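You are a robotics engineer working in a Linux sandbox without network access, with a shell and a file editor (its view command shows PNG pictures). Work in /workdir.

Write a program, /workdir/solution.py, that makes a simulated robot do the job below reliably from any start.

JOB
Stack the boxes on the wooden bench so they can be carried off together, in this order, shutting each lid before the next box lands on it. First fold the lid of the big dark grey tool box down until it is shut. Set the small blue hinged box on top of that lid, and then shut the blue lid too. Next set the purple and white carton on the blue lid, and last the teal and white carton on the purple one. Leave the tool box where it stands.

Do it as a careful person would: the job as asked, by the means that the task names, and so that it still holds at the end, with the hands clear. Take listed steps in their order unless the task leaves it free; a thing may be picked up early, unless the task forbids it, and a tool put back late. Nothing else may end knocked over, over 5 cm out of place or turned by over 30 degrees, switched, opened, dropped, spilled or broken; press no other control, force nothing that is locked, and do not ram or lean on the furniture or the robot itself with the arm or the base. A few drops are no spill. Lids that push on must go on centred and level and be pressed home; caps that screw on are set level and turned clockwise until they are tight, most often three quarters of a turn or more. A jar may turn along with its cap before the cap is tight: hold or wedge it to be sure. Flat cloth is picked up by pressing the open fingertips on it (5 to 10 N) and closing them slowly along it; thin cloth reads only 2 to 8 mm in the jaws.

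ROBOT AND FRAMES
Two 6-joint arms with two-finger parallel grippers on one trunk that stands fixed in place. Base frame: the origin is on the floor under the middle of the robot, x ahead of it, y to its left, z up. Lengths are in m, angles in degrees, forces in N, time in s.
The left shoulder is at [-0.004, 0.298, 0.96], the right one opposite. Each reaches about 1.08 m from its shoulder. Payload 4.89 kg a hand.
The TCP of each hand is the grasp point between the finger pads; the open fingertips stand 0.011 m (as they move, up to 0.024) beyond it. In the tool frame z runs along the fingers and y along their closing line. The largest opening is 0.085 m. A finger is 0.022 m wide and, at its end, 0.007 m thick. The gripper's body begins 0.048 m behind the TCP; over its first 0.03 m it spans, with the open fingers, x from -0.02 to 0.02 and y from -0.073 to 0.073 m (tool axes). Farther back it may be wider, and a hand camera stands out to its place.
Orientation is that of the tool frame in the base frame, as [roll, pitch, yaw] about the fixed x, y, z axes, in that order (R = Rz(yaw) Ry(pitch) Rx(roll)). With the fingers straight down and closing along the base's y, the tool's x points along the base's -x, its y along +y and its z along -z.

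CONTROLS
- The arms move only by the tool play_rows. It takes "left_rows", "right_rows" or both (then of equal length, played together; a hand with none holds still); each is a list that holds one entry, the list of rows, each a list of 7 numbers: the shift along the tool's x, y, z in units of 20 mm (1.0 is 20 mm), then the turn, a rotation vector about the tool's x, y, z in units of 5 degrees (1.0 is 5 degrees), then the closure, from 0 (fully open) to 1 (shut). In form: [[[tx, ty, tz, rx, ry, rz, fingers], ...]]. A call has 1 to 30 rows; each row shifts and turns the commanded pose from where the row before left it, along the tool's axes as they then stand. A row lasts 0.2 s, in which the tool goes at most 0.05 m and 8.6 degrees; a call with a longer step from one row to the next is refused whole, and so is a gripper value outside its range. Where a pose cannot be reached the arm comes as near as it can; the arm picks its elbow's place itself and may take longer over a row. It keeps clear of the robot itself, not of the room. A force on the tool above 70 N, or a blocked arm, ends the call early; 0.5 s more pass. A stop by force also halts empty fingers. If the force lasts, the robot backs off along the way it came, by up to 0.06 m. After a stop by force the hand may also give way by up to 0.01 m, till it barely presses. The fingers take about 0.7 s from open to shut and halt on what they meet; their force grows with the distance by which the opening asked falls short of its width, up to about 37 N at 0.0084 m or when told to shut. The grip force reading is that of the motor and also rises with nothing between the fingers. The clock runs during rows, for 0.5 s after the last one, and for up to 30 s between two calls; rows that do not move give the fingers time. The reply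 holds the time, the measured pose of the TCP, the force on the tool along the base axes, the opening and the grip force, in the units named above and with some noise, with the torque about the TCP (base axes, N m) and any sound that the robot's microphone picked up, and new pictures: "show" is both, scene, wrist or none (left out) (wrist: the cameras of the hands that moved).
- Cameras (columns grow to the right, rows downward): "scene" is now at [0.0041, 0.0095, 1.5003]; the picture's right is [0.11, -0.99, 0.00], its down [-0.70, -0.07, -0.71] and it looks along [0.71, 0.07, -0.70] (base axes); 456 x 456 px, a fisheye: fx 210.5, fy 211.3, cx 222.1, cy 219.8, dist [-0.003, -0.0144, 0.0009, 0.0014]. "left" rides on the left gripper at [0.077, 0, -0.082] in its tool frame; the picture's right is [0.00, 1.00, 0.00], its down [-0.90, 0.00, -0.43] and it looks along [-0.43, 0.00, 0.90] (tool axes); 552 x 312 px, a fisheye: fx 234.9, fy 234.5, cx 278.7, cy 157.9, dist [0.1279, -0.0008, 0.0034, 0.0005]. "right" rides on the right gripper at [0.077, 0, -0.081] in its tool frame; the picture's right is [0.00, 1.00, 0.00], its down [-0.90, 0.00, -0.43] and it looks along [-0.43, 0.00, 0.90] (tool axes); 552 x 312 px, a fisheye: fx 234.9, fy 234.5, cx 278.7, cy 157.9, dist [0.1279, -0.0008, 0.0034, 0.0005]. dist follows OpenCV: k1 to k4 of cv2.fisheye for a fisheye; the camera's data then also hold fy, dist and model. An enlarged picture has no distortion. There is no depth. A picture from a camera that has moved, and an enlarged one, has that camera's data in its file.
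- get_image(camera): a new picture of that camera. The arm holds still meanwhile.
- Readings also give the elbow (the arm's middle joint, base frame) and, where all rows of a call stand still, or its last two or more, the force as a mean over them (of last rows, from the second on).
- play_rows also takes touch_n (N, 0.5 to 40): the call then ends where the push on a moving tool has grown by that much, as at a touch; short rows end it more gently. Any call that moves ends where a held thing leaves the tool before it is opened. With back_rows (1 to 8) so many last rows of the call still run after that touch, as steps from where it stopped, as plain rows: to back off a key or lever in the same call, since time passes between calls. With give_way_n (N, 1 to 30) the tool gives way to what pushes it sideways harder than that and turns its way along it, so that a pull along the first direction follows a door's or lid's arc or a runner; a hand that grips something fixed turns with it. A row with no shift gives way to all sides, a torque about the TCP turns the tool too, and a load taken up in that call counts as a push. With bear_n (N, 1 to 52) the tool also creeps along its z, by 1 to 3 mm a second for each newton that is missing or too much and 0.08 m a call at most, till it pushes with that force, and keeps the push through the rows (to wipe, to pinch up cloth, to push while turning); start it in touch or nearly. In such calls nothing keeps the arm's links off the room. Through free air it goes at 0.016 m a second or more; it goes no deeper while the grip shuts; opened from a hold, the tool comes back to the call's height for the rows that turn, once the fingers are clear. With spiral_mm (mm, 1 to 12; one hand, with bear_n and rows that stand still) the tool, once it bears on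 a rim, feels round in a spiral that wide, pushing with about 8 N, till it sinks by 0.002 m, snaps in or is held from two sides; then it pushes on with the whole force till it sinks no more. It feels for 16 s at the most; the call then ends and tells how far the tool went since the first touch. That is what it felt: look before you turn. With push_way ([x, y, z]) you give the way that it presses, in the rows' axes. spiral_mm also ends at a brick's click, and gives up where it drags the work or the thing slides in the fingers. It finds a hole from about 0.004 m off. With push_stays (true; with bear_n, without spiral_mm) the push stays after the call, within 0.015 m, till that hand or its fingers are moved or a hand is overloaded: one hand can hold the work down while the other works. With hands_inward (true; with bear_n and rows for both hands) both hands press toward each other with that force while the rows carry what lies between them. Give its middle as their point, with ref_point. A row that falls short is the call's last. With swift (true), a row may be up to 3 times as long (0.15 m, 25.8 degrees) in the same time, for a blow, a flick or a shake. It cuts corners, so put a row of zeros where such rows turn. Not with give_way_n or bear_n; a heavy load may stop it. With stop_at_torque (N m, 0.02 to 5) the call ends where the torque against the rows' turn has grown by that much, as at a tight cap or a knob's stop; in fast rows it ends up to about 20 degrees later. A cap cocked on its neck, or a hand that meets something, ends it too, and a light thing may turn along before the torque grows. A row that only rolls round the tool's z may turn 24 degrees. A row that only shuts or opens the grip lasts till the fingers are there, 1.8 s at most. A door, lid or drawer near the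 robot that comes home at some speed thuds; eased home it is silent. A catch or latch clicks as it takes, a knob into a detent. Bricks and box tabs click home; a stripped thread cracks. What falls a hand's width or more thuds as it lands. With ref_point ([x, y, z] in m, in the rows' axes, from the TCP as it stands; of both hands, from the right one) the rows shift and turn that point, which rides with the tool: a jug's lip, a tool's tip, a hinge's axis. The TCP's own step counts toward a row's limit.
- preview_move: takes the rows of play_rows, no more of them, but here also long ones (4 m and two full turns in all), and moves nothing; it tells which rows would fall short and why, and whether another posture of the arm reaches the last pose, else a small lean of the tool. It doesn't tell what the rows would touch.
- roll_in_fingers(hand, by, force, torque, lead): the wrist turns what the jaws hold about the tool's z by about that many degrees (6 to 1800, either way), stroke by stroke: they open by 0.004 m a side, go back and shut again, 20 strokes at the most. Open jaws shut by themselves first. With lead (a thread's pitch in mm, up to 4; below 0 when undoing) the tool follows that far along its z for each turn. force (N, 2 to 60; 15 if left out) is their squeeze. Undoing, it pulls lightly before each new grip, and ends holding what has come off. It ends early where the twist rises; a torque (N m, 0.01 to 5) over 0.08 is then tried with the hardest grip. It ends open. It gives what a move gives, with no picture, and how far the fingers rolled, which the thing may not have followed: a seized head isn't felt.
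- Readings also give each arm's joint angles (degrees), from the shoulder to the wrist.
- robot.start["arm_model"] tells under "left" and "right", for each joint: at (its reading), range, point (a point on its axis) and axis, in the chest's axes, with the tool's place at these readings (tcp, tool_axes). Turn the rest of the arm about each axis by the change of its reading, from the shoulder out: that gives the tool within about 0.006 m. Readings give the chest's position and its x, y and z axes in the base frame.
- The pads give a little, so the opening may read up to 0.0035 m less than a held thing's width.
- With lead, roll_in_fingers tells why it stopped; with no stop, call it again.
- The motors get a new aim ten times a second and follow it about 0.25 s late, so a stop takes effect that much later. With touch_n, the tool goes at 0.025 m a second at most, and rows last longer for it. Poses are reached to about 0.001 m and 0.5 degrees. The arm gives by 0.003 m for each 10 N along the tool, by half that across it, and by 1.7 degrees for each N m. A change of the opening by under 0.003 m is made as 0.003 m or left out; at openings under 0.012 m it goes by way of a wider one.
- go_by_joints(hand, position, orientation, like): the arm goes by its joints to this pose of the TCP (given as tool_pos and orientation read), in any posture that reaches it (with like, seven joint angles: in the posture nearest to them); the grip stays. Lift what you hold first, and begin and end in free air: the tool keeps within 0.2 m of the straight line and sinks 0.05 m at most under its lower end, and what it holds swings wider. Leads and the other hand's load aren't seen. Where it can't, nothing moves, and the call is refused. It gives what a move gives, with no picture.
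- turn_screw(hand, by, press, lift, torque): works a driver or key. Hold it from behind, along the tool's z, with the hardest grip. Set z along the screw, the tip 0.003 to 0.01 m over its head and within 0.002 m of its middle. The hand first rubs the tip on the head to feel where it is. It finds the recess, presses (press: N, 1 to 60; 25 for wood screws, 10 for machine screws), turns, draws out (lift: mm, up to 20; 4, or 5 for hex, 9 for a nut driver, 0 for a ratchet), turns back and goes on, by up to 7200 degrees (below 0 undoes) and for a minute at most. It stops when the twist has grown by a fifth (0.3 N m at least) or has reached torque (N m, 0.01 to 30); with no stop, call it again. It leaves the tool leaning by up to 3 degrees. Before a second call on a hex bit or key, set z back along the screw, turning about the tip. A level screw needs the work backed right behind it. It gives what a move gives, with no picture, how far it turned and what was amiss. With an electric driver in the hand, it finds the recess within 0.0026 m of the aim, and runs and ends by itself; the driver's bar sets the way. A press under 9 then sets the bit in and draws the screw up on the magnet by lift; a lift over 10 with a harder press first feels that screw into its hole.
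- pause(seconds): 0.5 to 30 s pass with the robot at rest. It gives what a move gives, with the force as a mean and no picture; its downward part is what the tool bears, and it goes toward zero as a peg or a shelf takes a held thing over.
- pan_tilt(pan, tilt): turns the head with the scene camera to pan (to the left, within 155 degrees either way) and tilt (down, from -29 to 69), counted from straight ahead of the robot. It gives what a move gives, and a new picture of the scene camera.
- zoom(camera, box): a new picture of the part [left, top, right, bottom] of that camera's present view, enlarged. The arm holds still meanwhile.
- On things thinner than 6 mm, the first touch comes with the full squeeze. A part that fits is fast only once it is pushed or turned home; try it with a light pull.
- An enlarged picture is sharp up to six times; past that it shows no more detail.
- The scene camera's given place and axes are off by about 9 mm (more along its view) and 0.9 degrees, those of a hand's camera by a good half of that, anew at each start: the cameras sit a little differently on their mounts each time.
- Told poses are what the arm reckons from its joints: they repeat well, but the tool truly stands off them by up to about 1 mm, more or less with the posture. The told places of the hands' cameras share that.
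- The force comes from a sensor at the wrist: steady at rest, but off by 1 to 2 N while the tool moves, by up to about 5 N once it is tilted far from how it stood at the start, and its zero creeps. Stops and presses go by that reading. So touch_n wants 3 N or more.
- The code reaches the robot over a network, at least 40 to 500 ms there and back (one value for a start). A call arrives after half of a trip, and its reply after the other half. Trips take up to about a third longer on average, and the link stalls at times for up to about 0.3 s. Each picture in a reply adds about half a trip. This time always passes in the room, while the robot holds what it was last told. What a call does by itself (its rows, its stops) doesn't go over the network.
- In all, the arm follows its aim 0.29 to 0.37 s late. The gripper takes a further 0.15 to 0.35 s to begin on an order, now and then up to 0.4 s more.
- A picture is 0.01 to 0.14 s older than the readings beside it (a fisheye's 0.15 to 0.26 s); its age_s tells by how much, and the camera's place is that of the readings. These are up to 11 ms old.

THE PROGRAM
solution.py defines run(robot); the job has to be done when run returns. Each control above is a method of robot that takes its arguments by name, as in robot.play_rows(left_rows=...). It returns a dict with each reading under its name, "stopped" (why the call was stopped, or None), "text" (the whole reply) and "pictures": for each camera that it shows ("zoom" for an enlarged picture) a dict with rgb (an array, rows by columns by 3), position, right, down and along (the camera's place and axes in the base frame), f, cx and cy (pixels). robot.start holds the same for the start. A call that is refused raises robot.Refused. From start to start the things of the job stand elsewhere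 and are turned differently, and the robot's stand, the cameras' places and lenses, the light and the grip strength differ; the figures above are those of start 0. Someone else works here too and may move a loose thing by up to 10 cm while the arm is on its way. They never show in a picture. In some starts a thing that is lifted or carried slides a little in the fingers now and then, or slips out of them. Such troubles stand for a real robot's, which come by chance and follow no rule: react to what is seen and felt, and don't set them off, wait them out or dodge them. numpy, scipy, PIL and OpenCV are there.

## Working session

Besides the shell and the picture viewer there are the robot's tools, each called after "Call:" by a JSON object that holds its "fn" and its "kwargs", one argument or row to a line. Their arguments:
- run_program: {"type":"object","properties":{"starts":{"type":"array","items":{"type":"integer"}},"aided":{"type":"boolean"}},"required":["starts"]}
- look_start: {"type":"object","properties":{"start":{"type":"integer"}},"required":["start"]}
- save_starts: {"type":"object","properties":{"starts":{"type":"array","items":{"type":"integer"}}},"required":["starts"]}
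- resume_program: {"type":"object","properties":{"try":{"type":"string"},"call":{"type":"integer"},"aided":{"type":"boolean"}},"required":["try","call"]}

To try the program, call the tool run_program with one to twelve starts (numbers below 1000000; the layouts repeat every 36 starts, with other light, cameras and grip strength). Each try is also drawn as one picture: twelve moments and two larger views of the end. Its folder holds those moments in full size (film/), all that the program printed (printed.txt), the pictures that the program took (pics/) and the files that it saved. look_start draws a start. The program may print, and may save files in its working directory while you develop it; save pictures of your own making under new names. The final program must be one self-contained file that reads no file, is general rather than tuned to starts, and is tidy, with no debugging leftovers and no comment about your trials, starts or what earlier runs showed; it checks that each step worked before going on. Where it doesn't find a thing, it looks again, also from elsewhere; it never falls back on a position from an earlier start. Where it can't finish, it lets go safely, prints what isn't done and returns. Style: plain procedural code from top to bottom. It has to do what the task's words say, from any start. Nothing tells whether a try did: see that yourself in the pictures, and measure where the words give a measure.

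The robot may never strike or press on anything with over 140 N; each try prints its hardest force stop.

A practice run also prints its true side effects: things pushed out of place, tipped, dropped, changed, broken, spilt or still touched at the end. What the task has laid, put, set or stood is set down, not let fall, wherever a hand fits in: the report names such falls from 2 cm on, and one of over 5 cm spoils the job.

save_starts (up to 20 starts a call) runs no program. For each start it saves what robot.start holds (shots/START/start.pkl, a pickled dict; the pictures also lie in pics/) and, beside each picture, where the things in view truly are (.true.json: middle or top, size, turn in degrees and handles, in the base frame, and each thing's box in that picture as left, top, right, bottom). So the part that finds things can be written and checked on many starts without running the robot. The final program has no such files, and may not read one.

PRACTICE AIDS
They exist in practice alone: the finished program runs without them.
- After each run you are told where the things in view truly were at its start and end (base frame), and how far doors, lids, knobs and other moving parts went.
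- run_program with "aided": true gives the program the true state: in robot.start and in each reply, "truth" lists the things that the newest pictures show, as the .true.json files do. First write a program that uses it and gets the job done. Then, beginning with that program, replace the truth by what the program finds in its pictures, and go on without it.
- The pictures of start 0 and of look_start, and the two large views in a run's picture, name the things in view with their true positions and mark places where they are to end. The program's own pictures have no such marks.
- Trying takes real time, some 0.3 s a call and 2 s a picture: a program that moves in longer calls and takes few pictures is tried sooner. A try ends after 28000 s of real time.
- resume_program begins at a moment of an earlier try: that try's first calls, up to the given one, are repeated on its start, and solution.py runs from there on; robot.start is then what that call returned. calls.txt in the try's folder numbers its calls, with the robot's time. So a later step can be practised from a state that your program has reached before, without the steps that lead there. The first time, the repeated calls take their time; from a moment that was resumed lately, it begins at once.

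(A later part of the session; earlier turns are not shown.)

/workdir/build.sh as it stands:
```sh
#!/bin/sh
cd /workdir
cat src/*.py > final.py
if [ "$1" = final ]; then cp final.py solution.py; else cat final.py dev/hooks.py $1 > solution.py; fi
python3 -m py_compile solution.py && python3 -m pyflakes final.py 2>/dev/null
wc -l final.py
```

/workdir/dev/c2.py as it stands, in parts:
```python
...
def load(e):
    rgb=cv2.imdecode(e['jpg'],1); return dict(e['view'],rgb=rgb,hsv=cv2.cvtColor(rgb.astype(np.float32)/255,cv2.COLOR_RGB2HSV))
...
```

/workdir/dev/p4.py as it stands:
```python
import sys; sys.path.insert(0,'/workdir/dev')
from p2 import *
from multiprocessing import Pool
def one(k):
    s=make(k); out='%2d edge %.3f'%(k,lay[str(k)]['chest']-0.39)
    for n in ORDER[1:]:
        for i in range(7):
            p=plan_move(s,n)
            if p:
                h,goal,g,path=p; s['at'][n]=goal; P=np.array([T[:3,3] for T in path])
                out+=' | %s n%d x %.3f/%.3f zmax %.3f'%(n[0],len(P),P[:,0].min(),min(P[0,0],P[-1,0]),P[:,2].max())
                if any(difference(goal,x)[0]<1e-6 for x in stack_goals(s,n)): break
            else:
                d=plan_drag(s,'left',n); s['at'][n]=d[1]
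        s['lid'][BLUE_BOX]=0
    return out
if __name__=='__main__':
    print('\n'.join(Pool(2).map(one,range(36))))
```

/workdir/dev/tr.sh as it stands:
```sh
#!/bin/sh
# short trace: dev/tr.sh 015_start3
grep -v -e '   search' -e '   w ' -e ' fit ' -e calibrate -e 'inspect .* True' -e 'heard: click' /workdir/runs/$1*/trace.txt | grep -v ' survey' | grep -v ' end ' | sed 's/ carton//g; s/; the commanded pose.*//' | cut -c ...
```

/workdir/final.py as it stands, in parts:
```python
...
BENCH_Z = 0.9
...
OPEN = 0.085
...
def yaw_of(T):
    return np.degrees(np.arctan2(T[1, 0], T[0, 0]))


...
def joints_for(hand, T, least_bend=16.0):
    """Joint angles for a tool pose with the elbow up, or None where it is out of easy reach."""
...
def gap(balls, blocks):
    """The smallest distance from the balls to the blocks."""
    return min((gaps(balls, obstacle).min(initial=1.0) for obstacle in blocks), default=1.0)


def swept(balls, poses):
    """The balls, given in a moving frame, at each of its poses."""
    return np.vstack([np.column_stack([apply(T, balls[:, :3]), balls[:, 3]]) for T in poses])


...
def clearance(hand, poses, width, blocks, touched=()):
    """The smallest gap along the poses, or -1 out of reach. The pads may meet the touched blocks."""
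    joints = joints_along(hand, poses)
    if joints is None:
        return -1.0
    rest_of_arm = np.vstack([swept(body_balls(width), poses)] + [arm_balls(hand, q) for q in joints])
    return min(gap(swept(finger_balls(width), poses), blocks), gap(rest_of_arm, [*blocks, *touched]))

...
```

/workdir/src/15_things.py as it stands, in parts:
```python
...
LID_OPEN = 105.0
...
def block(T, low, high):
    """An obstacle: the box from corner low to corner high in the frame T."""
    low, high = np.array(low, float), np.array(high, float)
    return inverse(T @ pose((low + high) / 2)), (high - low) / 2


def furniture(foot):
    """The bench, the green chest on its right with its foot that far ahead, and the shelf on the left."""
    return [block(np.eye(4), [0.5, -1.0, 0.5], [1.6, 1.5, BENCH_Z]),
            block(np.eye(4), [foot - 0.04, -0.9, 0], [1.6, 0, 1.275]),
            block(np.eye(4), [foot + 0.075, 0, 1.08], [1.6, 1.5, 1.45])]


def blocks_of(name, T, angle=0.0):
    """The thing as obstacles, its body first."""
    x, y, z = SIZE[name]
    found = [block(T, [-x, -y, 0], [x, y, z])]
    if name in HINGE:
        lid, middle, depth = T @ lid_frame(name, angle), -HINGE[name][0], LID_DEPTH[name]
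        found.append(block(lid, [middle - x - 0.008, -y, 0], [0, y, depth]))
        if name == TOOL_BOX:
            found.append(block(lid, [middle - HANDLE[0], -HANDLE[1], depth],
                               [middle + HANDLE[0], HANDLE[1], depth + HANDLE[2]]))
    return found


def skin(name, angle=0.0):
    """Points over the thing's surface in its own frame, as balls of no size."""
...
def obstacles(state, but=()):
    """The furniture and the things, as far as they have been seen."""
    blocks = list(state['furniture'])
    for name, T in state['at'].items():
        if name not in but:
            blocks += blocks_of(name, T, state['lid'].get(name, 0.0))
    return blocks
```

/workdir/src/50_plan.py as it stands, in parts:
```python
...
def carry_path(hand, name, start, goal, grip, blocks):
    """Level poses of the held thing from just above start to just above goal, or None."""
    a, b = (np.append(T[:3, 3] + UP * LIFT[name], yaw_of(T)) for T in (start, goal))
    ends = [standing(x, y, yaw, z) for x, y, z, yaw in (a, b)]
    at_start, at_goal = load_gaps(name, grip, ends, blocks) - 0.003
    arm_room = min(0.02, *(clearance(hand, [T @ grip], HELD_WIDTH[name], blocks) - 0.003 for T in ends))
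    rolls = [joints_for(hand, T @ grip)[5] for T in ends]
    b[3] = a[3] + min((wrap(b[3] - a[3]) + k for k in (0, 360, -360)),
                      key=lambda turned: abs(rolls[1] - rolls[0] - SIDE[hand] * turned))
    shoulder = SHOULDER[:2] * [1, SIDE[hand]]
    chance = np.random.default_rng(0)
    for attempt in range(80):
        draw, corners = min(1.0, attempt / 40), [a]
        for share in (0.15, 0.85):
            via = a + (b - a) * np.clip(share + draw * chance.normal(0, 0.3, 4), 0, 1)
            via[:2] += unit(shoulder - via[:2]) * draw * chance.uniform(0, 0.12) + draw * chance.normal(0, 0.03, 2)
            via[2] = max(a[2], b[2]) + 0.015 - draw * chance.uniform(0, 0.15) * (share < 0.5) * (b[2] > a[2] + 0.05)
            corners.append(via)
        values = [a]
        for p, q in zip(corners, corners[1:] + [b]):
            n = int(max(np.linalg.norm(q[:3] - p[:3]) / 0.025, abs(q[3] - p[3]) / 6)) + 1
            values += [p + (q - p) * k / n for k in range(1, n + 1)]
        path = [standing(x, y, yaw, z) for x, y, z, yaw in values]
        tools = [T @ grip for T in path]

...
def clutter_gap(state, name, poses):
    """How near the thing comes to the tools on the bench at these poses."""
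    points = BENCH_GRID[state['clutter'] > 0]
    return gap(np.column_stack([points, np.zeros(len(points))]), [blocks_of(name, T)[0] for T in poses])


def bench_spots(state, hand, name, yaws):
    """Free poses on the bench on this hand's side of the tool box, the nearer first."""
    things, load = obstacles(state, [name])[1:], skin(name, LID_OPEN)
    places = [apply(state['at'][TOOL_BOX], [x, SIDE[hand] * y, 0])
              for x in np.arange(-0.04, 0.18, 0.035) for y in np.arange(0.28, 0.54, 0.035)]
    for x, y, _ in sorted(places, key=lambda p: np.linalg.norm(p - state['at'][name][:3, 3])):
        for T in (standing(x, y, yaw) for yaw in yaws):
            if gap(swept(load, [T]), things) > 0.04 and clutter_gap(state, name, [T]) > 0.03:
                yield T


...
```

View /workdir/dev/out.png

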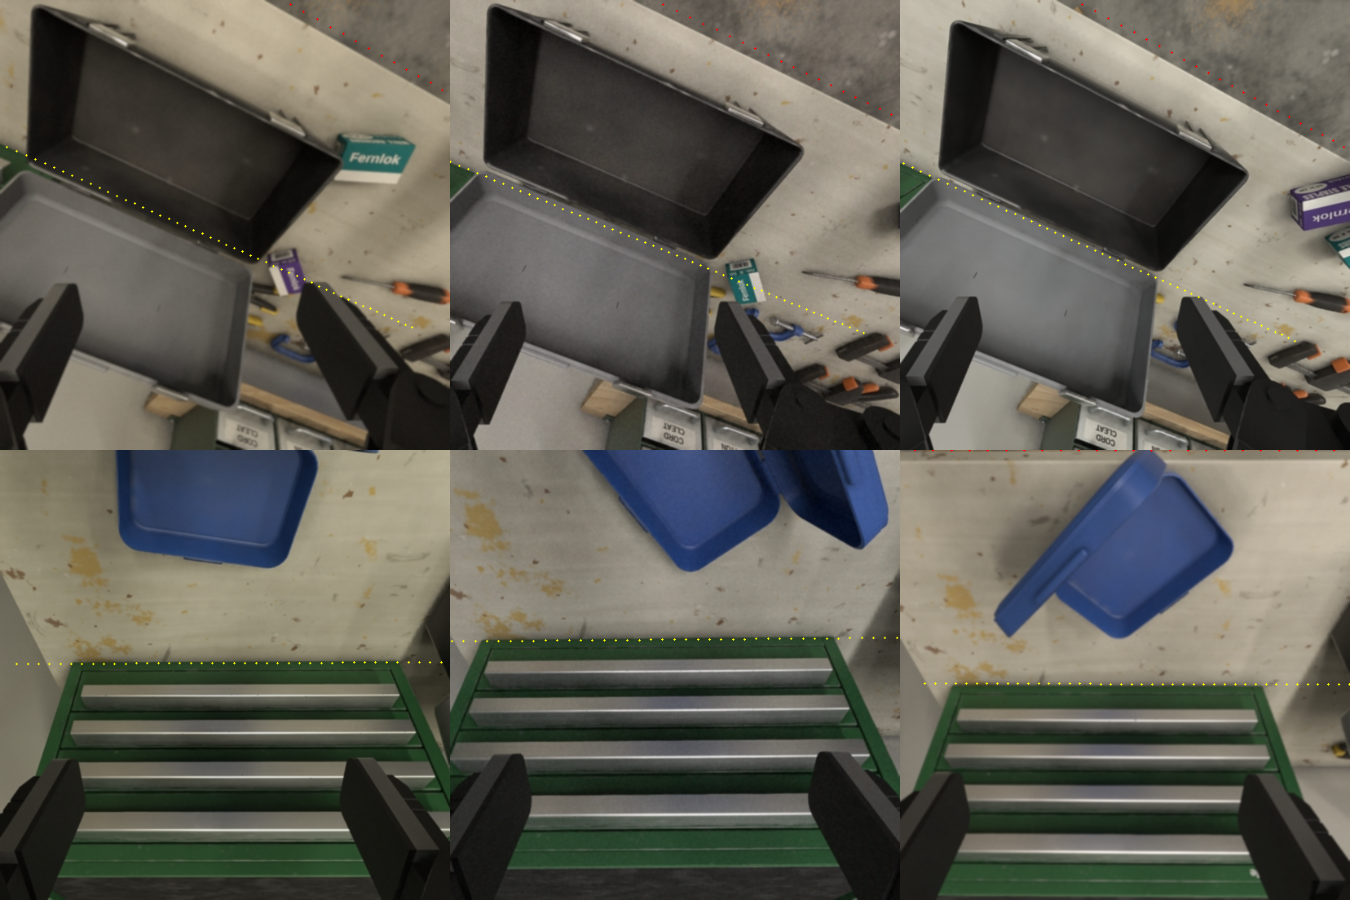

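```bash
cd /workdir && python3 - <<'E'
p='/workdir/src/15_things.py'; s=open(p).read()
s=s.replace('''[block(np.eye(4), [0.5, -1.0, 0.5], [1.6, 1.5, BENCH_Z]),''','''[block(np.eye(4), [foot - 0.39, -1.0, 0.5], [1.6, 1.5, BENCH_Z]),''')
s=s.replace('''def blocks_of(name''','''def bench_edge(blocks):
    """How far ahead the bench, the first of the blocks, begins."""
    into, half = blocks[0]
    return -into[0, 3] - half[0]


def blocks_of(name''')
open(p,'w').write(s)
p='/workdir/src/50_plan.py'; s=open(p).read()
s=s.replace('''    """Level poses of the held thing from just above start to just above goal, or None."""''','''    """Level poses of the held thing, over the bench, from just above start to just above goal, or None."""''')
s=s.replace('''            via[2] = max(a[2], b[2]) + 0.015''','''            via[0] = max(via[0], min(a[0], b[0], bench_edge(blocks) + 0.09))
            via[2] = max(a[2], b[2]) + 0.015''')
s=s.replace('''    things, load = obstacles(state, [name])[1:], skin(name, LID_OPEN)
''','''    blocks, load = obstacles(state, [name]), skin(name, LID_OPEN)
''')
s=s.replace('''            if gap(swept(load, [T]), things) > 0.04 and clutter_gap(state, name, [T]) > 0.03:
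''','''            placed = swept(load, [T])
            if (placed[:, 0].min() > bench_edge(blocks) and gap(placed, blocks[1:]) > 0.04
                    and clutter_gap(state, name, [T]) > 0.03):
''')
open(p,'w').write(s)
E
./build.sh; python3 dev/p4.py | cut -c1-150; (python3 dev/p2.py $(seq 0 17) > /tmp/a.txt & python3 dev/p2.py $(seq 18 35) > /tmp/b.txt; wait; cat /tmp/a.txt /tmp/b.txt | grep -E 'b |FAIL|L R'); python3 dev/p3.py 1 6;  python3 dev/p3.py 2 4; python3 dev/p3.py 3 4
```

```text
< truncated: earlier output is in /tmp/bash_jobs.1000/84a48ded0bce/stdout >
 x 0.744/0.744 zmax 1.162 | p n46 x 0.659/0.659 zmax 1.202 | t n31 x 0.770/0.770 zmax 1.247
11 edge 0.601 | b n34 x 0.691/0.744 zmax 1.162 | p n62 x 0.691/0.712 zmax 1.202 | t n26 x 0.718/0.744 zmax 1.127 | t n14 x 0.744/0.744 zmax 1.247
12 edge 0.551 | b n29 x 0.673/0.692 zmax 1.162 | p n32 x 0.782/0.782 zmax 1.202 | t n51 x 0.695/0.700 zmax 1.127 | t n15 x 0.716/0.718 zmax 1.247
13 edge 0.601 | b n31 x 0.705/0.705 zmax 1.162 | p n25 x 0.639/0.639 zmax 1.202 | t n49 x 0.729/0.757 zmax 1.127 | t n14 x 0.757/0.757 zmax 1.247
14 edge 0.551 | b n57 x 0.641/0.702 zmax 1.162 | p n59 x 0.641/0.705 zmax 1.202 | t n38 x 0.650/0.650 zmax 1.247
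15 edge 0.601 | b n20 x 0.730/0.735 zmax 1.162 | p n47 x 0.707/0.730 zmax 1.202 | t n31 x 0.761/0.761 zmax 1.247
16 edge 0.651 | b n18 x 0.846/0.846 zmax 0.983 | b n50 x 0.741/0.820 zmax 1.162 | p n30 x 0.698/0.698 zmax 1.202 | t n36 x 0.784/0.784 zmax 1.247
17 edge 0.551 | b n24 x 0.673/0.673 zmax 1.162 | p n61 x 0.632/0.632 zmax 1.202 | t n33 x 0.708/0.720 zmax 1.247
18 edge 0.601 | b n18 x 0.720/0.720 zmax 1.162 | p n32 x 0.673/0.673 zmax 1.202 | t n30 x 0.720/0.720 zmax 1.247
19 edge 0.551 | b n19 x 0.717/0.720 zmax 1.162 | p n44 x 0.613/0.613 zmax 1.202 | t n54 x 0.675/0.720 zmax 1.247
20 edge 0.601 | b n23 x 0.732/0.745 zmax 1.162 | p n6 x 0.913/0.913 zmax 0.948 | p n30 x 0.813/0.813 zmax 1.202 | t n26 x 0.745/0.749 zmax 1.127 | t n
21 edge 0.601 | b n22 x 0.751/0.770 zmax 1.162 | p n32 x 0.710/0.710 zmax 1.202 | t n31 x 0.770/0.770 zmax 1.247
22 edge 0.651 | b n5 x 0.830/0.830 zmax 0.983 | b n47 x 0.741/0.765 zmax 1.162 | p n30 x 0.703/0.703 zmax 1.202 | t n31 x 0.765/0.765 zmax 1.247
23 edge 0.601 | b n25 x 0.723/0.723 zmax 1.162 | p n57 x 0.691/0.761 zmax 1.202 | t n33 x 0.770/0.770 zmax 1.247
24 edge 0.601 | b n27 x 0.699/0.721 zmax 1.162 | p n31 x 0.691/0.726 zmax 1.202 | t n33 x 0.770/0.770 zmax 1.247
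25 edge 0.551 | b n48 x 0.648/0.677 zmax 1.162 | p n45 x 0.641/0.641 zmax 1.202 | t n60 x 0.665/0.720 zmax 1.247
26 edge 0.551 | b n21 x 0.721/0.721 zmax 1.162 | p n29 x 0.753/0.753 zmax 1.202 | t n38 x 0.705/0.724 zmax 1.247
27 edge 0.601 | b n27 x 0.733/0.788 zmax 1.162 | p n32 x 0.751/0.751 zmax 1.202 | t n30 x 0.829/0.829 zmax 1.247
28 edge 0.601 | b n32 x 0.727/0.743 zmax 1.162 | p n5 x 0.900/0.900 zmax 0.948 | p n31 x 0.743/0.743 zmax 1.202 | t n31 x 0.743/0.743 zmax 1.247
29 edge 0.601 | b n36 x 0.691/0.715 zmax 1.162 | p n30 x 0.770/0.770 zmax 1.202 | t n33 x 0.770/0.770 zmax 1.247
30 edge 0.651 | b n23 x 0.767/0.767 zmax 1.162 | p n28 x 0.687/0.687 zmax 1.202 | t n31 x 0.767/0.767 zmax 1.247
31 edge 0.551 | b n44 x 0.664/0.678 zmax 1.162 | p n68 x 0.623/0.623 zmax 1.202 | t n59 x 0.656/0.678 zmax 1.247
32 edge 0.551 | b n25 x 0.719/0.720 zmax 1.162 | p n29 x 0.641/0.681 zmax 1.202 | t n31 x 0.720/0.720 zmax 1.247
33 edge 0.601 | b n19 x 0.725/0.725 zmax 1.162 | p n32 x 0.725/0.725 zmax 1.202 | t n29 x 0.725/0.725 zmax 1.247
34 edge 0.601 | b n13 x 0.786/0.786 zmax 0.983 | b n43 x 0.719/0.721 zmax 1.162 | p n32 x 0.654/0.654 zmax 1.202 | t n33 x 0.721/0.721 zmax 1.247
35 edge 0.665 | b n24 x 0.785/0.785 zmax 1.162 | p n35 x 0.762/0.762 zmax 1.202 | t n34 x 0.755/0.785 zmax 1.247
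 0 | R0             | L15b L30       | L35            1s
 1 | R0             | L35            | d108 L20L R35  2s
 3 | R0             | L35            | d35 L0L R15    1s
 6 | R0             | L5L R15        | d97 L15L R20   3s
 9 | R0             | L30            | L15b L35       1s
11 | R0             | L35            | L0L R25        1s
12 | R0             | L35            | L0L R15        2s
13 | R0             | L35            | d54 L5L R30    2s
16 | R0b R5         | L30            | L35            1s
20 | R0             | d54 L0b L35    | d134 L20L R25  4s
22 | R0b R0         | L20            | L25            1s
28 | R10            | L0b L25        | d141 L30       2s
34 | R0b R0         | L15            | d43 L20        1s
22 [ 0.913 -0.324] -171 [ 0.148 -0.424] FAIL 0
blue box 1 of 216 slowest 1
Still running in the background as job /tmp/bash_jobs.1000/84a48ded0bce (pid 7117).
```

```bash
tail -12 /tmp/bash_jobs.1000/84a48ded0bce/stdout; cat /tmp/bash_jobs.1000/84a48ded0bce/stderr; head -12 /tmp/bash_jobs.1000/84a48ded0bce/stdout
```

```text
13 | R0             | L35            | d54 L5L R30    2s
16 | R0b R5         | L30            | L35            1s
20 | R0             | d54 L0b L35    | d134 L20L R25  4s
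22 | R0b R0         | L20            | L25            1s
28 | R10            | L0b L25        | d141 L30       2s
34 | R0b R0         | L15            | d43 L20        1s
22 [ 0.913 -0.324] -171 [ 0.148 -0.424] FAIL 0
blue box 1 of 216 slowest 1
purple carton 0 of 144 slowest 611
27 [0.996 0.179] 123 [0.167 0.079] FAIL 3
27 [1.009 0.158] 123 [0.18  0.058] FAIL 3
teal carton 2 of 144 slowest 8
1312 final.py
 0 edge 0.601 | b n55 x 0.691/0.695 zmax 1.162 | p n11 x 0.975/0.975 zmax 0.948 | p n31 x 0.815/0.815 zmax 1.202 | t n34 x 0.701/0.713 zmax 1.247
 1 edge 0.601 | b n51 x 0.691/0.733 zmax 1.162 | p n29 x 0.691/0.714 zmax 1.202 | t n26 x 0.765/0.769 zmax 1.127 | t n14 x 0.769/0.769 zmax 1.247
 2 edge 0.551 | b n49 x 0.641/0.744 zmax 1.162 | p n30 x 0.637/0.637 zmax 1.202 | t n36 x 0.680/0.680 zmax 1.247
 3 edge 0.601 | b n25 x 0.770/0.770 zmax 1.162 | p n36 x 0.660/0.660 zmax 1.202 | t n20 x 0.691/0.706 zmax 1.127 | t n15 x 0.706/0.706 zmax 1.247
 4 edge 0.601 | b n40 x 0.722/0.731 zmax 1.162 | p n34 x 0.732/0.732 zmax 1.202 | t n31 x 0.770/0.770 zmax 1.247
 5 edge 0.601 | b n37 x 0.722/0.730 zmax 1.162 | p n32 x 0.714/0.714 zmax 1.202 | t n32 x 0.770/0.770 zmax 1.247
 6 edge 0.601 | b n35 x 0.691/0.713 zmax 1.162 | p n25 x 0.682/0.682 zmax 1.127 | p n13 x 0.751/0.751 zmax 1.202 | t n25 x 0.747/0.751 zmax 1.127 | t 
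 7 edge 0.601 | b n24 x 0.724/0.753 zmax 1.162 | p n38 x 0.659/0.659 zmax 1.202 | t n32 x 0.770/0.770 zmax 1.247
 8 edge 0.651 | b n45 x 0.741/0.772 zmax 1.162 | p n35 x 0.720/0.720 zmax 1.202 | t n39 x 0.741/0.746 zmax 1.247
 9 edge 0.651 | b n24 x 0.767/0.767 zmax 1.162 | p n30 x 0.767/0.767 zmax 1.202 | t n18 x 0.805/0.937 zmax 0.948 | t n31 x 0.767/0.767 zmax 1.247
10 edge 0.601 | b n25 x 0.744/0.744 zmax 1.162 | p n46 x 0.659/0.659 zmax 1.202 | t n31 x 0.770/0.770 zmax 1.247
```

Call:
{"fn": "run_program", "kwargs": {
  "starts": [36,37,42,44,46,47,48,50,51,52,56,58],
  "aided": true
}}

```text
start 36: the program ran to its end; ended at 365 s after 166 calls; force stops 0; side effects: none; picture: runs/036_start36/film.png
truly, at the start (base frame, m): second tool box lid middle [0.99, 0.1, 1.117], turned to 105.0 degrees (shut 0.0, open 105.0); lunch box middle [0.695, -0.445, 0.921], turned 81.0 degrees; lunch box lid middle [0.584, -0.428, 1.01], turned to 105.0 degrees (shut 0.0, open 105.0); staple carton middle [0.975, 0.422, 0.922], turned 49.0 degrees; anchor carton middle [0.713, 0.374, 0.922], turned 113.0 degrees
truly, at the end (base frame, m): second tool box lid middle [0.813, 0.1, 1.067], turned to -0.0 degrees (shut 0.0, open 105.0); lunch box middle [0.81, -0.054, 1.101], turned -3.0 degrees; lunch box lid middle [0.81, -0.057, 1.146], turned to -0.0 degrees (shut 0.0, open 105.0); staple carton middle [0.812, -0.045, 1.176], turned -18.0 degrees; anchor carton middle [0.812, -0.043, 1.221], turned 162.0 degrees
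truly, parts that move: second tool box lid turns from 0 (shut) to 105 (open) degrees: 105 at the start, -0 to 105 on the way, -0 at the end; lunch box lid turns from 0 (shut) to 105 (open) degrees: 105 at the start, -0 to 105 on the way, -0 at the end; key blank drawer slides from 0 (shut) to 160 (open) mm: -0 at the start, -0 to -0 on the way, -0 at the end; cord cleat drawer slides from 0 (shut) to 160 (open) mm: 0 at the start, 0 to 0 on the way, 0 at the end; mending plate drawer slides from 0 (shut) to 160 (open) mm: -0 at the start, -0 to -0 on the way, -0 at the end; stair button drawer slides from 0 (shut) to 160 (open) mm: 0 at the start, 0 to 0 on the way, 0 at the end; top fitting chest drawer slides from 0 (shut) to 215 (open) mm: 0 at the start, 0 to 0 on the way, 0 at the end; second fitting chest drawer slides from 0 (shut) to 215 (open) mm: 0 at the start, 0 to 0 on the way, 0 at the end
The boxes are shut and stacked.

start 37: the program ran to its end; ended at 603 s after 237 calls; force stops 0; side effects: none; picture: runs/036_start37/film.png
truly, at the start (base frame, m): second tool box lid middle [1.008, 0.05, 1.117], turned to 105.0 degrees (shut 0.0, open 105.0); lunch box middle [0.733, -0.5, 0.921], turned 104.0 degrees; lunch box lid middle [0.625, -0.528, 1.01], turned to 105.0 degrees (shut 0.0, open 105.0); staple carton middle [0.714, 0.338, 0.922], turned -53.0 degrees; anchor carton middle [1.011, 0.222, 0.922], turned 0.0 degrees
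truly, at the end (base frame, m): second tool box lid middle [0.831, 0.05, 1.067], turned to -0.0 degrees (shut 0.0, open 105.0); lunch box middle [0.828, -0.11, 1.101], turned -2.0 degrees; lunch box lid middle [0.828, -0.113, 1.146], turned to -0.0 degrees (shut 0.0, open 105.0); staple carton middle [0.833, -0.099, 1.176], turned -32.0 degrees; anchor carton middle [0.831, -0.1, 1.221], turned -17.0 degrees
truly, parts that move: second tool box lid turns from 0 (shut) to 105 (open) degrees: 105 at the start, -0 to 105 on the way, -0 at the end; lunch box lid turns from 0 (shut) to 105 (open) degrees: 105 at the start, -0 to 105 on the way, -0 at the end; key blank drawer slides from 0 (shut) to 160 (open) mm: -0 at the start, -0 to -0 on the way, -0 at the end; cord cleat drawer slides from 0 (shut) to 160 (open) mm: 0 at the start, 0 to 0 on the way, 0 at the end; closet rod socket drawer slides from 0 (shut) to 160 (open) mm: 0 at the start, 0 to 0 on the way, 0 at the end; stair button drawer slides from 0 (shut) to 160 (open) mm: 0 at the start, 0 to 0 on the way, 0 at the end; hinge pin drawer slides from 0 (shut) to 160 (open) mm: 0 at the start, 0 to 0 on the way, 0 at the end; top fitting chest drawer slides from 0 (shut) to 215 (open) mm: 0 at the start, 0 to 0 on the way, 0 at the end
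The boxes are shut and stacked.

start 42: the program ran to its end; ended at 635 s after 252 calls; force stops 0; side effects: none; picture: runs/036_start42/film.png
truly, at the start (base frame, m): second tool box lid middle [0.99, 0.0, 1.117], turned to 105.0 degrees (shut 0.0, open 105.0); lunch box middle [0.713, -0.365, 0.921], turned 178.0 degrees; lunch box lid middle [0.71, -0.477, 1.01], turned to 105.0 degrees (shut 0.0, open 105.0); staple carton middle [0.682, 0.436, 0.922], turned -114.0 degrees; anchor carton middle [0.99, 0.183, 0.922], turned -27.0 degrees
truly, at the end (base frame, m): second tool box lid middle [0.814, 0.0, 1.067], turned to -0.0 degrees (shut 0.0, open 105.0); lunch box middle [0.811, -0.156, 1.101], turned -1.0 degrees; lunch box lid middle [0.811, -0.158, 1.146], turned to -0.0 degrees (shut 0.0, open 105.0); staple carton middle [0.818, -0.146, 1.176], turned 164.0 degrees; anchor carton middle [0.818, -0.147, 1.221], turned -16.0 degrees
truly, parts that move: second tool box lid turns from 0 (shut) to 105 (open) degrees: 105 at the start, -0 to 105 on the way, -0 at the end; lunch box lid turns from 0 (shut) to 105 (open) degrees: 105 at the start, -0 to 105 on the way, -0 at the end; key blank drawer slides from 0 (shut) to 160 (open) mm: -0 at the start, -0 to -0 on the way, -0 at the end; cord cleat drawer slides from 0 (shut) to 160 (open) mm: 0 at the start, 0 to 0 on the way, 0 at the end; mending plate drawer slides from 0 (shut) to 160 (open) mm: -0 at the start, -0 to -0 on the way, -0 at the end; closet rod socket drawer slides from 0 (shut) to 160 (open) mm: -0 at the start, -0 to -0 on the way, -0 at the end; stair button drawer slides from 0 (shut) to 160 (open) mm: 0 at the start, 0 to 0 on the way, 0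 at the end; hinge pin drawer slides from 0 (shut) to 160 (open) mm: 0 at the start, 0 to 0 on the way, 0 at the end
The boxes are shut and stacked.

start 44: the program ran to its end; ended at 320 s after 145 calls; force stops 0; side effects: none; picture: runs/036_start44/film.png
truly, at the start (base frame, m): second tool box lid middle [0.995, 0.11, 1.117], turned to 105.0 degrees (shut 0.0, open 105.0); lunch box middle [0.772, -0.408, 0.921], turned 136.0 degrees; lunch box lid middle [0.695, -0.489, 1.01], turned to 105.0 degrees (shut 0.0, open 105.0); staple carton middle [0.72, 0.502, 0.922], turned -41.0 degrees; anchor carton middle [0.746, 0.616, 0.922], turned -20.0 degrees
truly, at the end (base frame, m): second tool box lid middle [0.819, 0.11, 1.067], turned to -0.0 degrees (shut 0.0, open 105.0); lunch box middle [0.818, -0.049, 1.101], turned -2.0 degrees; lunch box lid middle [0.818, -0.052, 1.146], turned to -0.0 degrees (shut 0.0, open 105.0); staple carton middle [0.823, -0.038, 1.176], turned 163.0 degrees; anchor carton middle [0.824, -0.038, 1.221], turned 163.0 degrees
truly, parts that move: second tool box lid turns from 0 (shut) to 105 (open) degrees: 105 at the start, -0 to 105 on the way, -0 at the end; lunch box lid turns from 0 (shut) to 105 (open) degrees: 105 at the start, -0 to 105 on the way, -0 at the end; key blank drawer slides from 0 (shut) to 160 (open) mm: -0 at the start, -0 to -0 on the way, -0 at the end; closet rod socket drawer slides from 0 (shut) to 160 (open) mm: -0 at the start, -0 to -0 on the way, -0 at the end; stair button drawer slides from 0 (shut) to 160 (open) mm: 0 at the start, 0 to 0 on the way, 0 at the end; hinge pin drawer slides from 0 (shut) to 160 (open) mm: 0 at the start, 0 to 0 on the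 way, 0 at the end; top fitting chest drawer slides from 0 (shut) to 215 (open) mm: 0 at the start, 0 to 0 on the way, 0 at the end; second fitting chest drawer slides from 0 (shut) to 215 (open) mm: 0 at the start, 0 to 0 on the way, 0 at the end
The boxes are shut and stacked.

start 46: the program ran to its end; ended at 329 s after 148 calls; force stops 0; side effects: none; picture: runs/036_start46/film.png
truly, at the start (base frame, m): second tool box lid middle [0.945, 0.052, 1.117], turned to 105.0 degrees (shut 0.0, open 105.0); lunch box middle [0.744, -0.507, 0.921], turned 60.0 degrees; lunch box lid middle [0.647, -0.451, 1.01], turned to 105.0 degrees (shut 0.0, open 105.0); staple carton middle [0.659, 0.337, 0.922], turned 44.0 degrees; anchor carton middle [0.847, 0.326, 0.922], turned 180.0 degrees
truly, at the end (base frame, m): second tool box lid middle [0.769, 0.052, 1.067], turned to -0.0 degrees (shut 0.0, open 105.0); lunch box middle [0.763, -0.097, 1.101], turned -2.0 degrees; lunch box lid middle [0.763, -0.099, 1.147], turned to -0.0 degrees (shut 0.0, open 105.0); staple carton middle [0.765, -0.086, 1.176], turned 163.0 degrees; anchor carton middle [0.762, -0.087, 1.221], turned 162.0 degrees
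truly, parts that move: second tool box lid turns from 0 (shut) to 105 (open) degrees: 105 at the start, -0 to 105 on the way, -0 at the end; lunch box lid turns from 0 (shut) to 105 (open) degrees: 105 at the start, -0 to 105 on the way, -0 at the end; key blank drawer slides from 0 (shut) to 160 (open) mm: -0 at the start, -0 to -0 on the way, -0 at the end; cord cleat drawer slides from 0 (shut) to 160 (open) mm: 0 at the start, 0 to 0 on the way, 0 at the end; mending plate drawer slides from 0 (shut) to 160 (open) mm: -0 at the start, -0 to -0 on the way, -0 at the end; closet rod socket drawer slides from 0 (shut) to 160 (open) mm: 0 at the start, 0 to 0 on the way, 0 at the end; stair button drawer slides from 0 (shut) to 160 (open) mm: 0 at the start, 0 to 0 on the way, 0 at the end; top fitting chest drawer slides from 0 (shut) to 215 (open) mm: 0 at the start, 0 to 0 on the way, 0 at the end
The boxes are shut and stacked.

start 47: the program ran to its end; ended at 419 s after 185 calls; force stops 0; side effects: none; picture: runs/036_start47/film.png
truly, at the start (base frame, m): second tool box lid middle [0.983, 0.05, 1.117], turned to 105.0 degrees (shut 0.0, open 105.0); lunch box middle [0.744, -0.464, 0.921], turned 176.0 degrees; lunch box lid middle [0.736, -0.576, 1.01], turned to 105.0 degrees (shut 0.0, open 105.0); staple carton middle [0.712, 0.436, 0.922], turned 122.0 degrees; anchor carton middle [0.916, 0.325, 0.922], turned -132.0 degrees
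truly, at the end (base frame, m): second tool box lid middle [0.806, 0.05, 1.067], turned to -0.0 degrees (shut 0.0, open 105.0); lunch box middle [0.804, -0.108, 1.101], turned -1.0 degrees; lunch box lid middle [0.804, -0.111, 1.146], turned to -0.0 degrees (shut 0.0, open 105.0); staple carton middle [0.807, -0.099, 1.176], turned 165.0 degrees; anchor carton middle [0.808, -0.101, 1.221], turned 164.0 degrees; tool box middle [0.807, 0.05, 0.961], turned -90.0 degrees
truly, parts that move: second tool box lid turns from 0 (shut) to 105 (open) degrees: 105 at the start, -0 to 105 on the way, -0 at the end; lunch box lid turns from 0 (shut) to 105 (open) degrees: 105 at the start, -0 to 105 on the way, -0 at the end; key blank drawer slides from 0 (shut) to 160 (open) mm: 0 at the start, 0 to 0 on the way, 0 at the end; cord cleat drawer slides from 0 (shut) to 160 (open) mm: 0 at the start, 0 to 0 on the way, 0 at the end; mending plate drawer slides from 0 (shut) to 160 (open) mm: -0 at the start, -0 to -0 on the way, -0 at the end; closet rod socket drawer slides from 0 (shut) to 160 (open) mm: 0 at the start, 0 to 0 on the way, 0 at the end; stair button drawer slides from 0 (shut) to 160 (open) mm: 0 at the start, 0 to 0 on the way, 0 at the end; top fitting chest drawer slides from 0 (shut) to 215 (open) mm: 0 at the start, 0 to 0 on the way, 0 at the end
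Could not set the teal carton on the purple one: the right hand finds no clear way.
The right hand stays where it is: the right hand finds no clear way.
Could not set the teal carton on the purple one: the right hand finds no clear way.
The right hand stays where it is: the right hand finds no clear way.
The right hand stays where it is: the right hand finds no clear way.
Not done: set the teal carton on the purple one.

start 48: the program ran to its end; ended at 408 s after 164 calls; force stops 0; side effects: none; picture: runs/036_start48/film.png
truly, at the start (base frame, m): second tool box lid middle [0.957, 0.0, 1.117], turned to 105.0 degrees (shut 0.0, open 105.0); lunch box middle [0.692, -0.549, 0.921], turned -130.0 degrees; lunch box lid middle [0.777, -0.621, 1.01], turned to 105.0 degrees (shut 0.0, open 105.0); staple carton middle [0.863, 0.363, 0.922], turned -150.0 degrees; anchor carton middle [0.7, 0.471, 0.922], turned 95.0 degrees
truly, at the end (base frame, m): second tool box lid middle [0.78, 0.0, 1.067], turned to -0.0 degrees (shut 0.0, open 105.0); lunch box middle [0.779, -0.158, 1.101], turned -1.0 degrees; lunch box lid middle [0.779, -0.161, 1.146], turned to -0.0 degrees (shut 0.0, open 105.0); staple carton middle [0.785, -0.147, 1.176], turned 164.0 degrees; anchor carton middle [0.784, -0.147, 1.221], turned 164.0 degrees
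truly, parts that move: second tool box lid turns from 0 (shut) to 105 (open) degrees: 105 at the start, -0 to 105 on the way, -0 at the end; lunch box lid turns from 0 (shut) to 105 (open) degrees: 105 at the start, -0 to 105 on the way, -0 at the end; top fitting chest drawer slides from 0 (shut) to 215 (open) mm: 0 at the start, 0 to 0 on the way, 0 at the end; key blank drawer slides from 0 (shut) to 160 (open) mm: -0 at the start, -0 to -0 on the way, -0 at the end; cord cleat drawer slides from 0 (shut) to 160 (open) mm: 0 at the start, 0 to 0 on the way, 0 at the end; mending plate drawer slides from 0 (shut) to 160 (open) mm: 0 at the start, 0 to 0 on the way, 0 at the end; closet rod socket drawer slides from 0 (shut) to 160 (open) mm: -0 at the start, -0 to -0 on the way, -0 at the end; stair button drawer slides from 0 (shut) to 160 (open) mm: 0 at the start, 0 to 0 on the way, 0 at the end
The boxes are shut and stacked.

start 50: the program ran to its end; ended at 575 s after 250 calls; force stops 0; side effects: none; picture: runs/036_start50/film.png
truly, at the start (base frame, m): second tool box lid middle [0.932, 0.05, 1.117], turned to 105.0 degrees (shut 0.0, open 105.0); lunch box middle [0.702, -0.54, 0.921], turned 68.0 degrees; lunch box lid middle [0.599, -0.498, 1.01], turned to 105.0 degrees (shut 0.0, open 105.0); staple carton middle [0.705, 0.385, 0.922], turned 92.0 degrees; anchor carton middle [0.65, 0.553, 0.922], turned -124.0 degrees
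truly, at the end (base frame, m): second tool box lid middle [0.755, 0.05, 1.067], turned to -0.0 degrees (shut 0.0, open 105.0); lunch box middle [0.751, -0.108, 1.101], turned -3.0 degrees; lunch box lid middle [0.751, -0.111, 1.146], turned to -0.0 degrees (shut 0.0, open 105.0); staple carton middle [0.753, -0.099, 1.176], turned 162.0 degrees; anchor carton middle [0.753, -0.1, 1.221], turned 162.0 degrees
truly, parts that move: second tool box lid turns from 0 (shut) to 105 (open) degrees: 105 at the start, -0 to 105 on the way, -0 at the end; lunch box lid turns from 0 (shut) to 105 (open) degrees: 105 at the start, -0 to 105 on the way, -0 at the end; top fitting chest drawer slides from 0 (shut) to 215 (open) mm: 0 at the start, 0 to 0 on the way, 0 at the end; second fitting chest drawer slides from 0 (shut) to 215 (open) mm: 0 at the start, 0 to 0 on the way, 0 at the end; key blank drawer slides from 0 (shut) to 160 (open) mm: 0 at the start, 0 to 0 on the way, 0 at the end; cord cleat drawer slides from 0 (shut) to 160 (open) mm: 0 at the start, 0 to 0 on the way, 0 at the end; mending plate drawer slides from 0 (shut) to 160 (open) mm: -0 at the start, -0 to -0 on the way, -0 at the end; closet rod socket drawer slides from 0 (shut) to 160 (open) mm: -0 at the start, -0 to -0 on the way, -0 at the end
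The boxes are shut and stacked.

start 51: the program ran to its end; ended at 369 s after 149 calls; force stops 0; side effects: none; picture: runs/036_start51/film.png
truly, at the start (base frame, m): second tool box lid middle [0.945, 0.083, 1.117], turned to 105.0 degrees (shut 0.0, open 105.0); lunch box middle [0.735, -0.339, 0.921], turned -58.0 degrees; lunch box lid middle [0.83, -0.279, 1.01], turned to 105.0 degrees (shut 0.0, open 105.0); staple carton middle [0.663, 0.442, 0.922], turned 76.0 degrees; anchor carton middle [0.761, 0.409, 0.922], turned 115.0 degrees
truly, at the end (base frame, m): second tool box lid middle [0.769, 0.083, 1.067], turned to -0.0 degrees (shut 0.0, open 105.0); lunch box middle [0.76, -0.072, 1.101], turned -2.0 degrees; lunch box lid middle [0.76, -0.075, 1.147], turned to -0.0 degrees (shut 0.0, open 105.0); staple carton middle [0.766, -0.06, 1.176], turned 162.0 degrees; anchor carton middle [0.765, -0.06, 1.221], turned 162.0 degrees
truly, parts that move: second tool box lid turns from 0 (shut) to 105 (open) degrees: 105 at the start, -0 to 105 on the way, -0 at the end; lunch box lid turns from 0 (shut) to 105 (open) degrees: 105 at the start, -0 to 105 on the way, -0 at the end; key blank drawer slides from 0 (shut) to 160 (open) mm: -0 at the start, -0 to -0 on the way, -0 at the end; cord cleat drawer slides from 0 (shut) to 160 (open) mm: 0 at the start, 0 to 0 on the way, 0 at the end; mending plate drawer slides from 0 (shut) to 160 (open) mm: -0 at the start, -0 to -0 on the way, -0 at the end; closet rod socket drawer slides from 0 (shut) to 160 (open) mm: -0 at the start, -0 to -0 on the way, -0 at the end; stair button drawer slides from 0 (shut) to 160 (open) mm: 0 at the start, 0 to 0 on the way, 0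 at the end; hinge pin drawer slides from 0 (shut) to 160 (open) mm: 0 at the start, 0 to 0 on the way, 0 at the end
The boxes are shut and stacked.

start 52: the program ran to its end; ended at 406 s after 165 calls; force stops 0; side effects: none; picture: runs/036_start52/film.png
truly, at the start (base frame, m): second tool box lid middle [0.995, 0.106, 1.117], turned to 105.0 degrees (shut 0.0, open 105.0); lunch box middle [0.846, -0.215, 0.921], turned -162.0 degrees; lunch box lid middle [0.88, -0.321, 1.01], turned to 105.0 degrees (shut 0.0, open 105.0); staple carton middle [0.698, 0.42, 0.922], turned 166.0 degrees; anchor carton middle [0.784, 0.555, 0.922], turned -83.0 degrees
truly, at the end (base frame, m): second tool box lid middle [0.819, 0.106, 1.067], turned to -0.0 degrees (shut 0.0, open 105.0); lunch box middle [0.815, -0.052, 1.101], turned -2.0 degrees; lunch box lid middle [0.814, -0.055, 1.146], turned to -0.0 degrees (shut 0.0, open 105.0); staple carton middle [0.816, -0.041, 1.176], turned 163.0 degrees; anchor carton middle [0.814, -0.042, 1.221], turned -17.0 degrees
truly, parts that move: second tool box lid turns from 0 (shut) to 105 (open) degrees: 105 at the start, -0 to 105 on the way, -0 at the end; lunch box lid turns from 0 (shut) to 105 (open) degrees: 105 at the start, -0 to 105 on the way, -0 at the end; key blank drawer slides from 0 (shut) to 160 (open) mm: 0 at the start, 0 to 0 on the way, 0 at the end; cord cleat drawer slides from 0 (shut) to 160 (open) mm: 0 at the start, 0 to 0 on the way, 0 at the end; mending plate drawer slides from 0 (shut) to 160 (open) mm: -0 at the start, -0 to -0 on the way, -0 at the end; closet rod socket drawer slides from 0 (shut) to 160 (open) mm: -0 at the start, -0 to -0 on the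 way, -0 at the end; stair button drawer slides from 0 (shut) to 160 (open) mm: 0 at the start, 0 to 0 on the way, 0 at the end; hinge pin drawer slides from 0 (shut) to 160 (open) mm: 0 at the start, 0 to 0 on the way, 0 at the end
The boxes are shut and stacked.

start 56: the program ran to its end; ended at 432 s after 192 calls; force stops 0; side effects: none; picture: runs/036_start56/film.png
truly, at the start (base frame, m): second tool box lid middle [0.988, 0.05, 1.117], turned to 105.0 degrees (shut 0.0, open 105.0); lunch box middle [0.745, -0.466, 0.921], turned -42.0 degrees; lunch box lid middle [0.819, -0.382, 1.01], turned to 105.0 degrees (shut 0.0, open 105.0); staple carton middle [0.967, 0.397, 0.922], turned -101.0 degrees
truly, at the end (base frame, m): second tool box lid middle [0.812, 0.05, 1.067], turned to -0.0 degrees (shut 0.0, open 105.0); lunch box middle [0.81, -0.105, 1.101], turned -2.0 degrees; lunch box lid middle [0.81, -0.108, 1.146], turned to -0.0 degrees (shut 0.0, open 105.0); staple carton middle [0.811, -0.094, 1.176], turned -16.0 degrees; anchor carton middle [0.81, -0.093, 1.221], turned -17.0 degrees
truly, parts that move: second tool box lid turns from 0 (shut) to 105 (open) degrees: 105 at the start, -0 to 105 on the way, -0 at the end; lunch box lid turns from 0 (shut) to 105 (open) degrees: 105 at the start, -0 to 105 on the way, -0 at the end; key blank drawer slides from 0 (shut) to 160 (open) mm: -0 at the start, -0 to -0 on the way, -0 at the end; cord cleat drawer slides from 0 (shut) to 160 (open) mm: 0 at the start, 0 to 0 on the way, 0 at the end; mending plate drawer slides from 0 (shut) to 160 (open) mm: -0 at the start, -0 to -0 on the way, -0 at the end; closet rod socket drawer slides from 0 (shut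) to 160 (open) mm: -0 at the start, -0 to -0 on the way, -0 at the end; stair button drawer slides from 0 (shut) to 160 (open) mm: 0 at the start, 0 to 0 on the way, 0 at the end; hinge pin drawer slides from 0 (shut) to 160 (open) mm: 0 at the start, 0 to 0 on the way, 0 at the end
The boxes are shut and stacked.

start 58: the program ran to its end; ended at 505 s after 218 calls; force stops 0; side effects: none; picture: runs/036_start58/film.png
truly, at the start (base frame, m): second tool box lid middle [0.94, 0.1, 1.117], turned to 105.0 degrees (shut 0.0, open 105.0); lunch box middle [0.893, -0.255, 0.921], turned 99.0 degrees; lunch box lid middle [0.782, -0.272, 1.01], turned to 105.0 degrees (shut 0.0, open 105.0); staple carton middle [0.703, 0.423, 0.922], turned -87.0 degrees; anchor carton middle [0.908, 0.398, 0.922], turned -77.0 degrees
truly, at the end (base frame, m): second tool box lid middle [0.763, 0.1, 1.067], turned to -0.0 degrees (shut 0.0, open 105.0); lunch box middle [0.756, -0.053, 1.101], turned -3.0 degrees; lunch box lid middle [0.756, -0.056, 1.147], turned to -0.0 degrees (shut 0.0, open 105.0); staple carton middle [0.758, -0.04, 1.176], turned -19.0 degrees; anchor carton middle [0.759, -0.038, 1.221], turned -19.0 degrees; tool box middle [0.764, 0.1, 0.961], turned -90.0 degrees
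truly, parts that move: second tool box lid turns from 0 (shut) to 105 (open) degrees: 105 at the start, -0 to 105 on the way, -0 at the end; lunch box lid turns from 0 (shut) to 105 (open) degrees: 105 at the start, -0 to 105 on the way, -0 at the end; key blank drawer slides from 0 (shut) to 160 (open) mm: -0 at the start, -0 to -0 on the way, -0 at the end; cord cleat drawer slides from 0 (shut) to 160 (open) mm: 0 at the start, 0 to 0 on the way, 0 at the end; mending plate drawer slides from 0 (shut) to 160 (open) mm: -0 at the start, -0 to -0 on the way, -0 at the end; top fitting chest drawer slides from 0 (shut) to 215 (open) mm: 0 at the start, 0 to 0 on the way, 0 at the end; second fitting chest drawer slides from 0 (shut) to 215 (open) mm: 0 at the start, 0 to 0 on the way, 0 at the end; third fitting chest drawer slides from 0 (shut) to 215 (open) mm: 0 at the start, 0 to 0 on the way, 0 at the end
Could not set the teal carton on the purple one: the left hand finds no clear way.
The left hand stays where it is: the left hand finds no clear way.
Could not set the teal carton on the purple one: the left hand finds no clear way.
The left hand stays where it is: the left hand finds no clear way.
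The left hand stays where it is: the left hand finds no clear way.
Not done: set the teal carton on the purple one.
```

```bash
cd /workdir; python3 dev/sm.py 036; dev/tr.sh 036_start47 | tail -8; dev/tr.sh 036_start58 | tail -8; cat > dev/c6.py <<'E'
import sys,glob,pickle,numpy as np
sys.path.insert(0,'/workdir')
from final import *
for r,h in (('036_start47','right'),('036_start58','left')):
    s=pickle.load(open('runs/%s/state.pkl'%r,'rb')); T=s['aim'][h]
    print(r,T[:3,3].round(3),'lean',np.degrees(np.arccos(-T[2,2])).round(1),'q2',joints_for(h,T,2.0),'q16',joints_for(h,T),'w',s['width'])
    print(' clearance',clearance(h,[T],OPEN,obstacles(s)),[round(clearance(h,[T],OPEN,[b]),3) for b in obstacles(s)])
    print({n:(t[:3,3].round(3),round(yaw_of(t))) for n,t in s['at'].items()})
E
python3 dev/c6.py
```

```text
036_start36 b:R0 p:L15b NOTAKE p:L0b p:L30 t:L35
036_start37 b:R0 p:L35 noplan drag(-42.5 102.9 0.5 yaw 0.0) noplan drag(-39.5 94.9 0.5 yaw 5.7) !inspect left teal Fals noplan drag(-7.5 34.9 0.5 yaw 6.5) noplan drag(-1.5 -0.1 0.5 yaw -0.8) t:L10L t:R30
036_start42 b:R0 p:L5L SLIP6 p:L5L p:R15 noplan drag(-33.2 83.3 0.5 yaw 1.1) noplan drag(-61.8 146.3 0.5 yaw 3.8) noplan drag(2.2 0.3 0.5 yaw -0.4) t:L10L SLIP6 t:L5L SLIP8 t:L5L t:R25
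036_start44 b:R0 p:L30 t:L35
036_start46 b:R25 p:L25 noplan drag(0.1 2.5 0.5 yaw 6.3) t:L30
036_start47 b:R0 p:L35 SLIP6 p:L35 t:L0L t:R25
036_start48 b:R0 p:L35 t:L0L t:R15
036_start50 b:R0 p:L25 t:L30 SLIP12 thud t:L30 SLIP8 t:L30 SLIP6 t:L30 SLIP7 t:L30 SLIP8 t:L30
036_start51 b:R0 noplan drag(3.9 6.4 0.5 yaw 4.3) p:L25 t:L30
036_start52 b:R0b b:R0 p:L30 t:L35 NOTAKE t:L35
036_start56 b:R0 noplan drag(-7.0 2.0 0.5 yaw 1.2) p:L0b p:L35 noplan drag(-1.4 3.8 0.5 yaw -0.6) t:L10L t:R25
036_start58 b:R0b b:R5 SLIP6 b:R5 SLIP5 b:R5 p:L20 t:L25 SLIP5 t:L25
150   338 plan teal left goal (0.745 0.048 1.079 180) grip (-0.00 0.00) lean 0 0.9s
157   354 take teal True w 0.0593 14.1 Fz 2.8 (0.916 0.325 0.901 -133) err 0.3 0.3 0.4 yaw -0.9 tilt 0/0
160   361 in hand w 0.0593 14.5 Fz -0.6 nominal  err 0.9 -0.7 1.0 yaw -1.0 tilt 0/0 | seen  err -0.8 -0.7 -1.7 yaw -1.0 tilt 2/0
164   370 carried teal True (0.747 0.048 1.079 -180) err 1.4 0.4 -0.5 yaw -1.0 tilt 0/0
168   379 plan teal right goal (0.808 -0.101 1.199 165) grip (0.00 0.00) lean 25 0.1s
178   406 take teal True w 0.0589 14.7 Fz -1.0 (0.747 0.048 1.079 -180) err 0.8 -0.3 -0.8 yaw 0.1 tilt 0/0
181   411 in hand w 0.0589 14.7 Fz -3.2 nominal  err 0.4 0.3 8.7 yaw -0.2 tilt 0/6 | seen  err -0.4 0.5 -1.9 yaw -0.2 tilt 4/6
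185   419 carried teal True (0.807 -0.101 1.199 164) err -0.7 0.2 0.5 yaw 0.4 tilt 0/0
185   426 plan teal left goal (0.757 -0.041 1.199 -19) grip (-0.00 0.00) lean 25 0.1s
191   439 take teal True w 0.0589 16.3 Fz -0.4 (0.908 0.397 0.900 -77) err 0.4 -1.1 -0.9 yaw -0.5 tilt 0/0
192   439    STOP stopped in row 5 (left hand): the held thing left the tool
194   444 carried teal False (0.896 0.395 0.900 -76) err -10.9 -2.9 0.5 yaw 1.1 tilt 0/0
202   466 plan teal left goal (0.761 -0.039 1.199 -18) grip (-0.00 0.00) lean 25 0.1s
210   487 take teal True w 0.0592 15.9 Fz -0.2 (0.908 0.396 0.901 -77) err 0.6 -1.8 0.3 yaw 0.0 tilt 0/0
214   496 in hand w 0.0589 15.1 Fz -1.6 nominal  err 0.7 -1.0 5.8 yaw 0.4 tilt 0/3 | seen  err 1.5 -1.3 -1.2 yaw 0.4 tilt 5/3
218   505 carried teal True (0.758 -0.039 1.199 -19) err -0.9 -0.9 0.5 yaw 0.4 tilt 0/0
036_start47 [ 0.788 -0.095  1.295] lean 21.3 q2 None q16 None w {'left': 0.085, 'right': 0.08}
 clearance -1.0 [-1.0, -1.0, -1.0, -1.0, -1.0, -1.0, -1.0, -1.0, -1.0, -1.0]
{'tool box': (array([0.809, 0.048, 0.9  ]), 0), 'purple carton': (array([ 0.808, -0.101,  1.154]), 165), 'teal carton': (array([ 0.807, -0.101,  1.199]), 164), 'blue box': (array([ 0.806, -0.111,  1.079]), 89)}
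036_start58 [ 0.74  -0.033  1.296] lean 20.5 q2 None q16 None w {'left': 0.08, 'right': 0.085}
 clearance -1.0 [-1.0, -1.0, -1.0, -1.0, -1.0, -1.0, -1.0, -1.0, -1.0, -1.0]
{'tool box': (array([0.765, 0.098, 0.9  ]), -1), 'purple carton': (array([ 0.761, -0.039,  1.154]), -18), 'blue box': (array([ 0.76 , -0.054,  1.079]), 87), 'teal carton': (array([ 0.758, -0.039,  1.199]), -19)}
```

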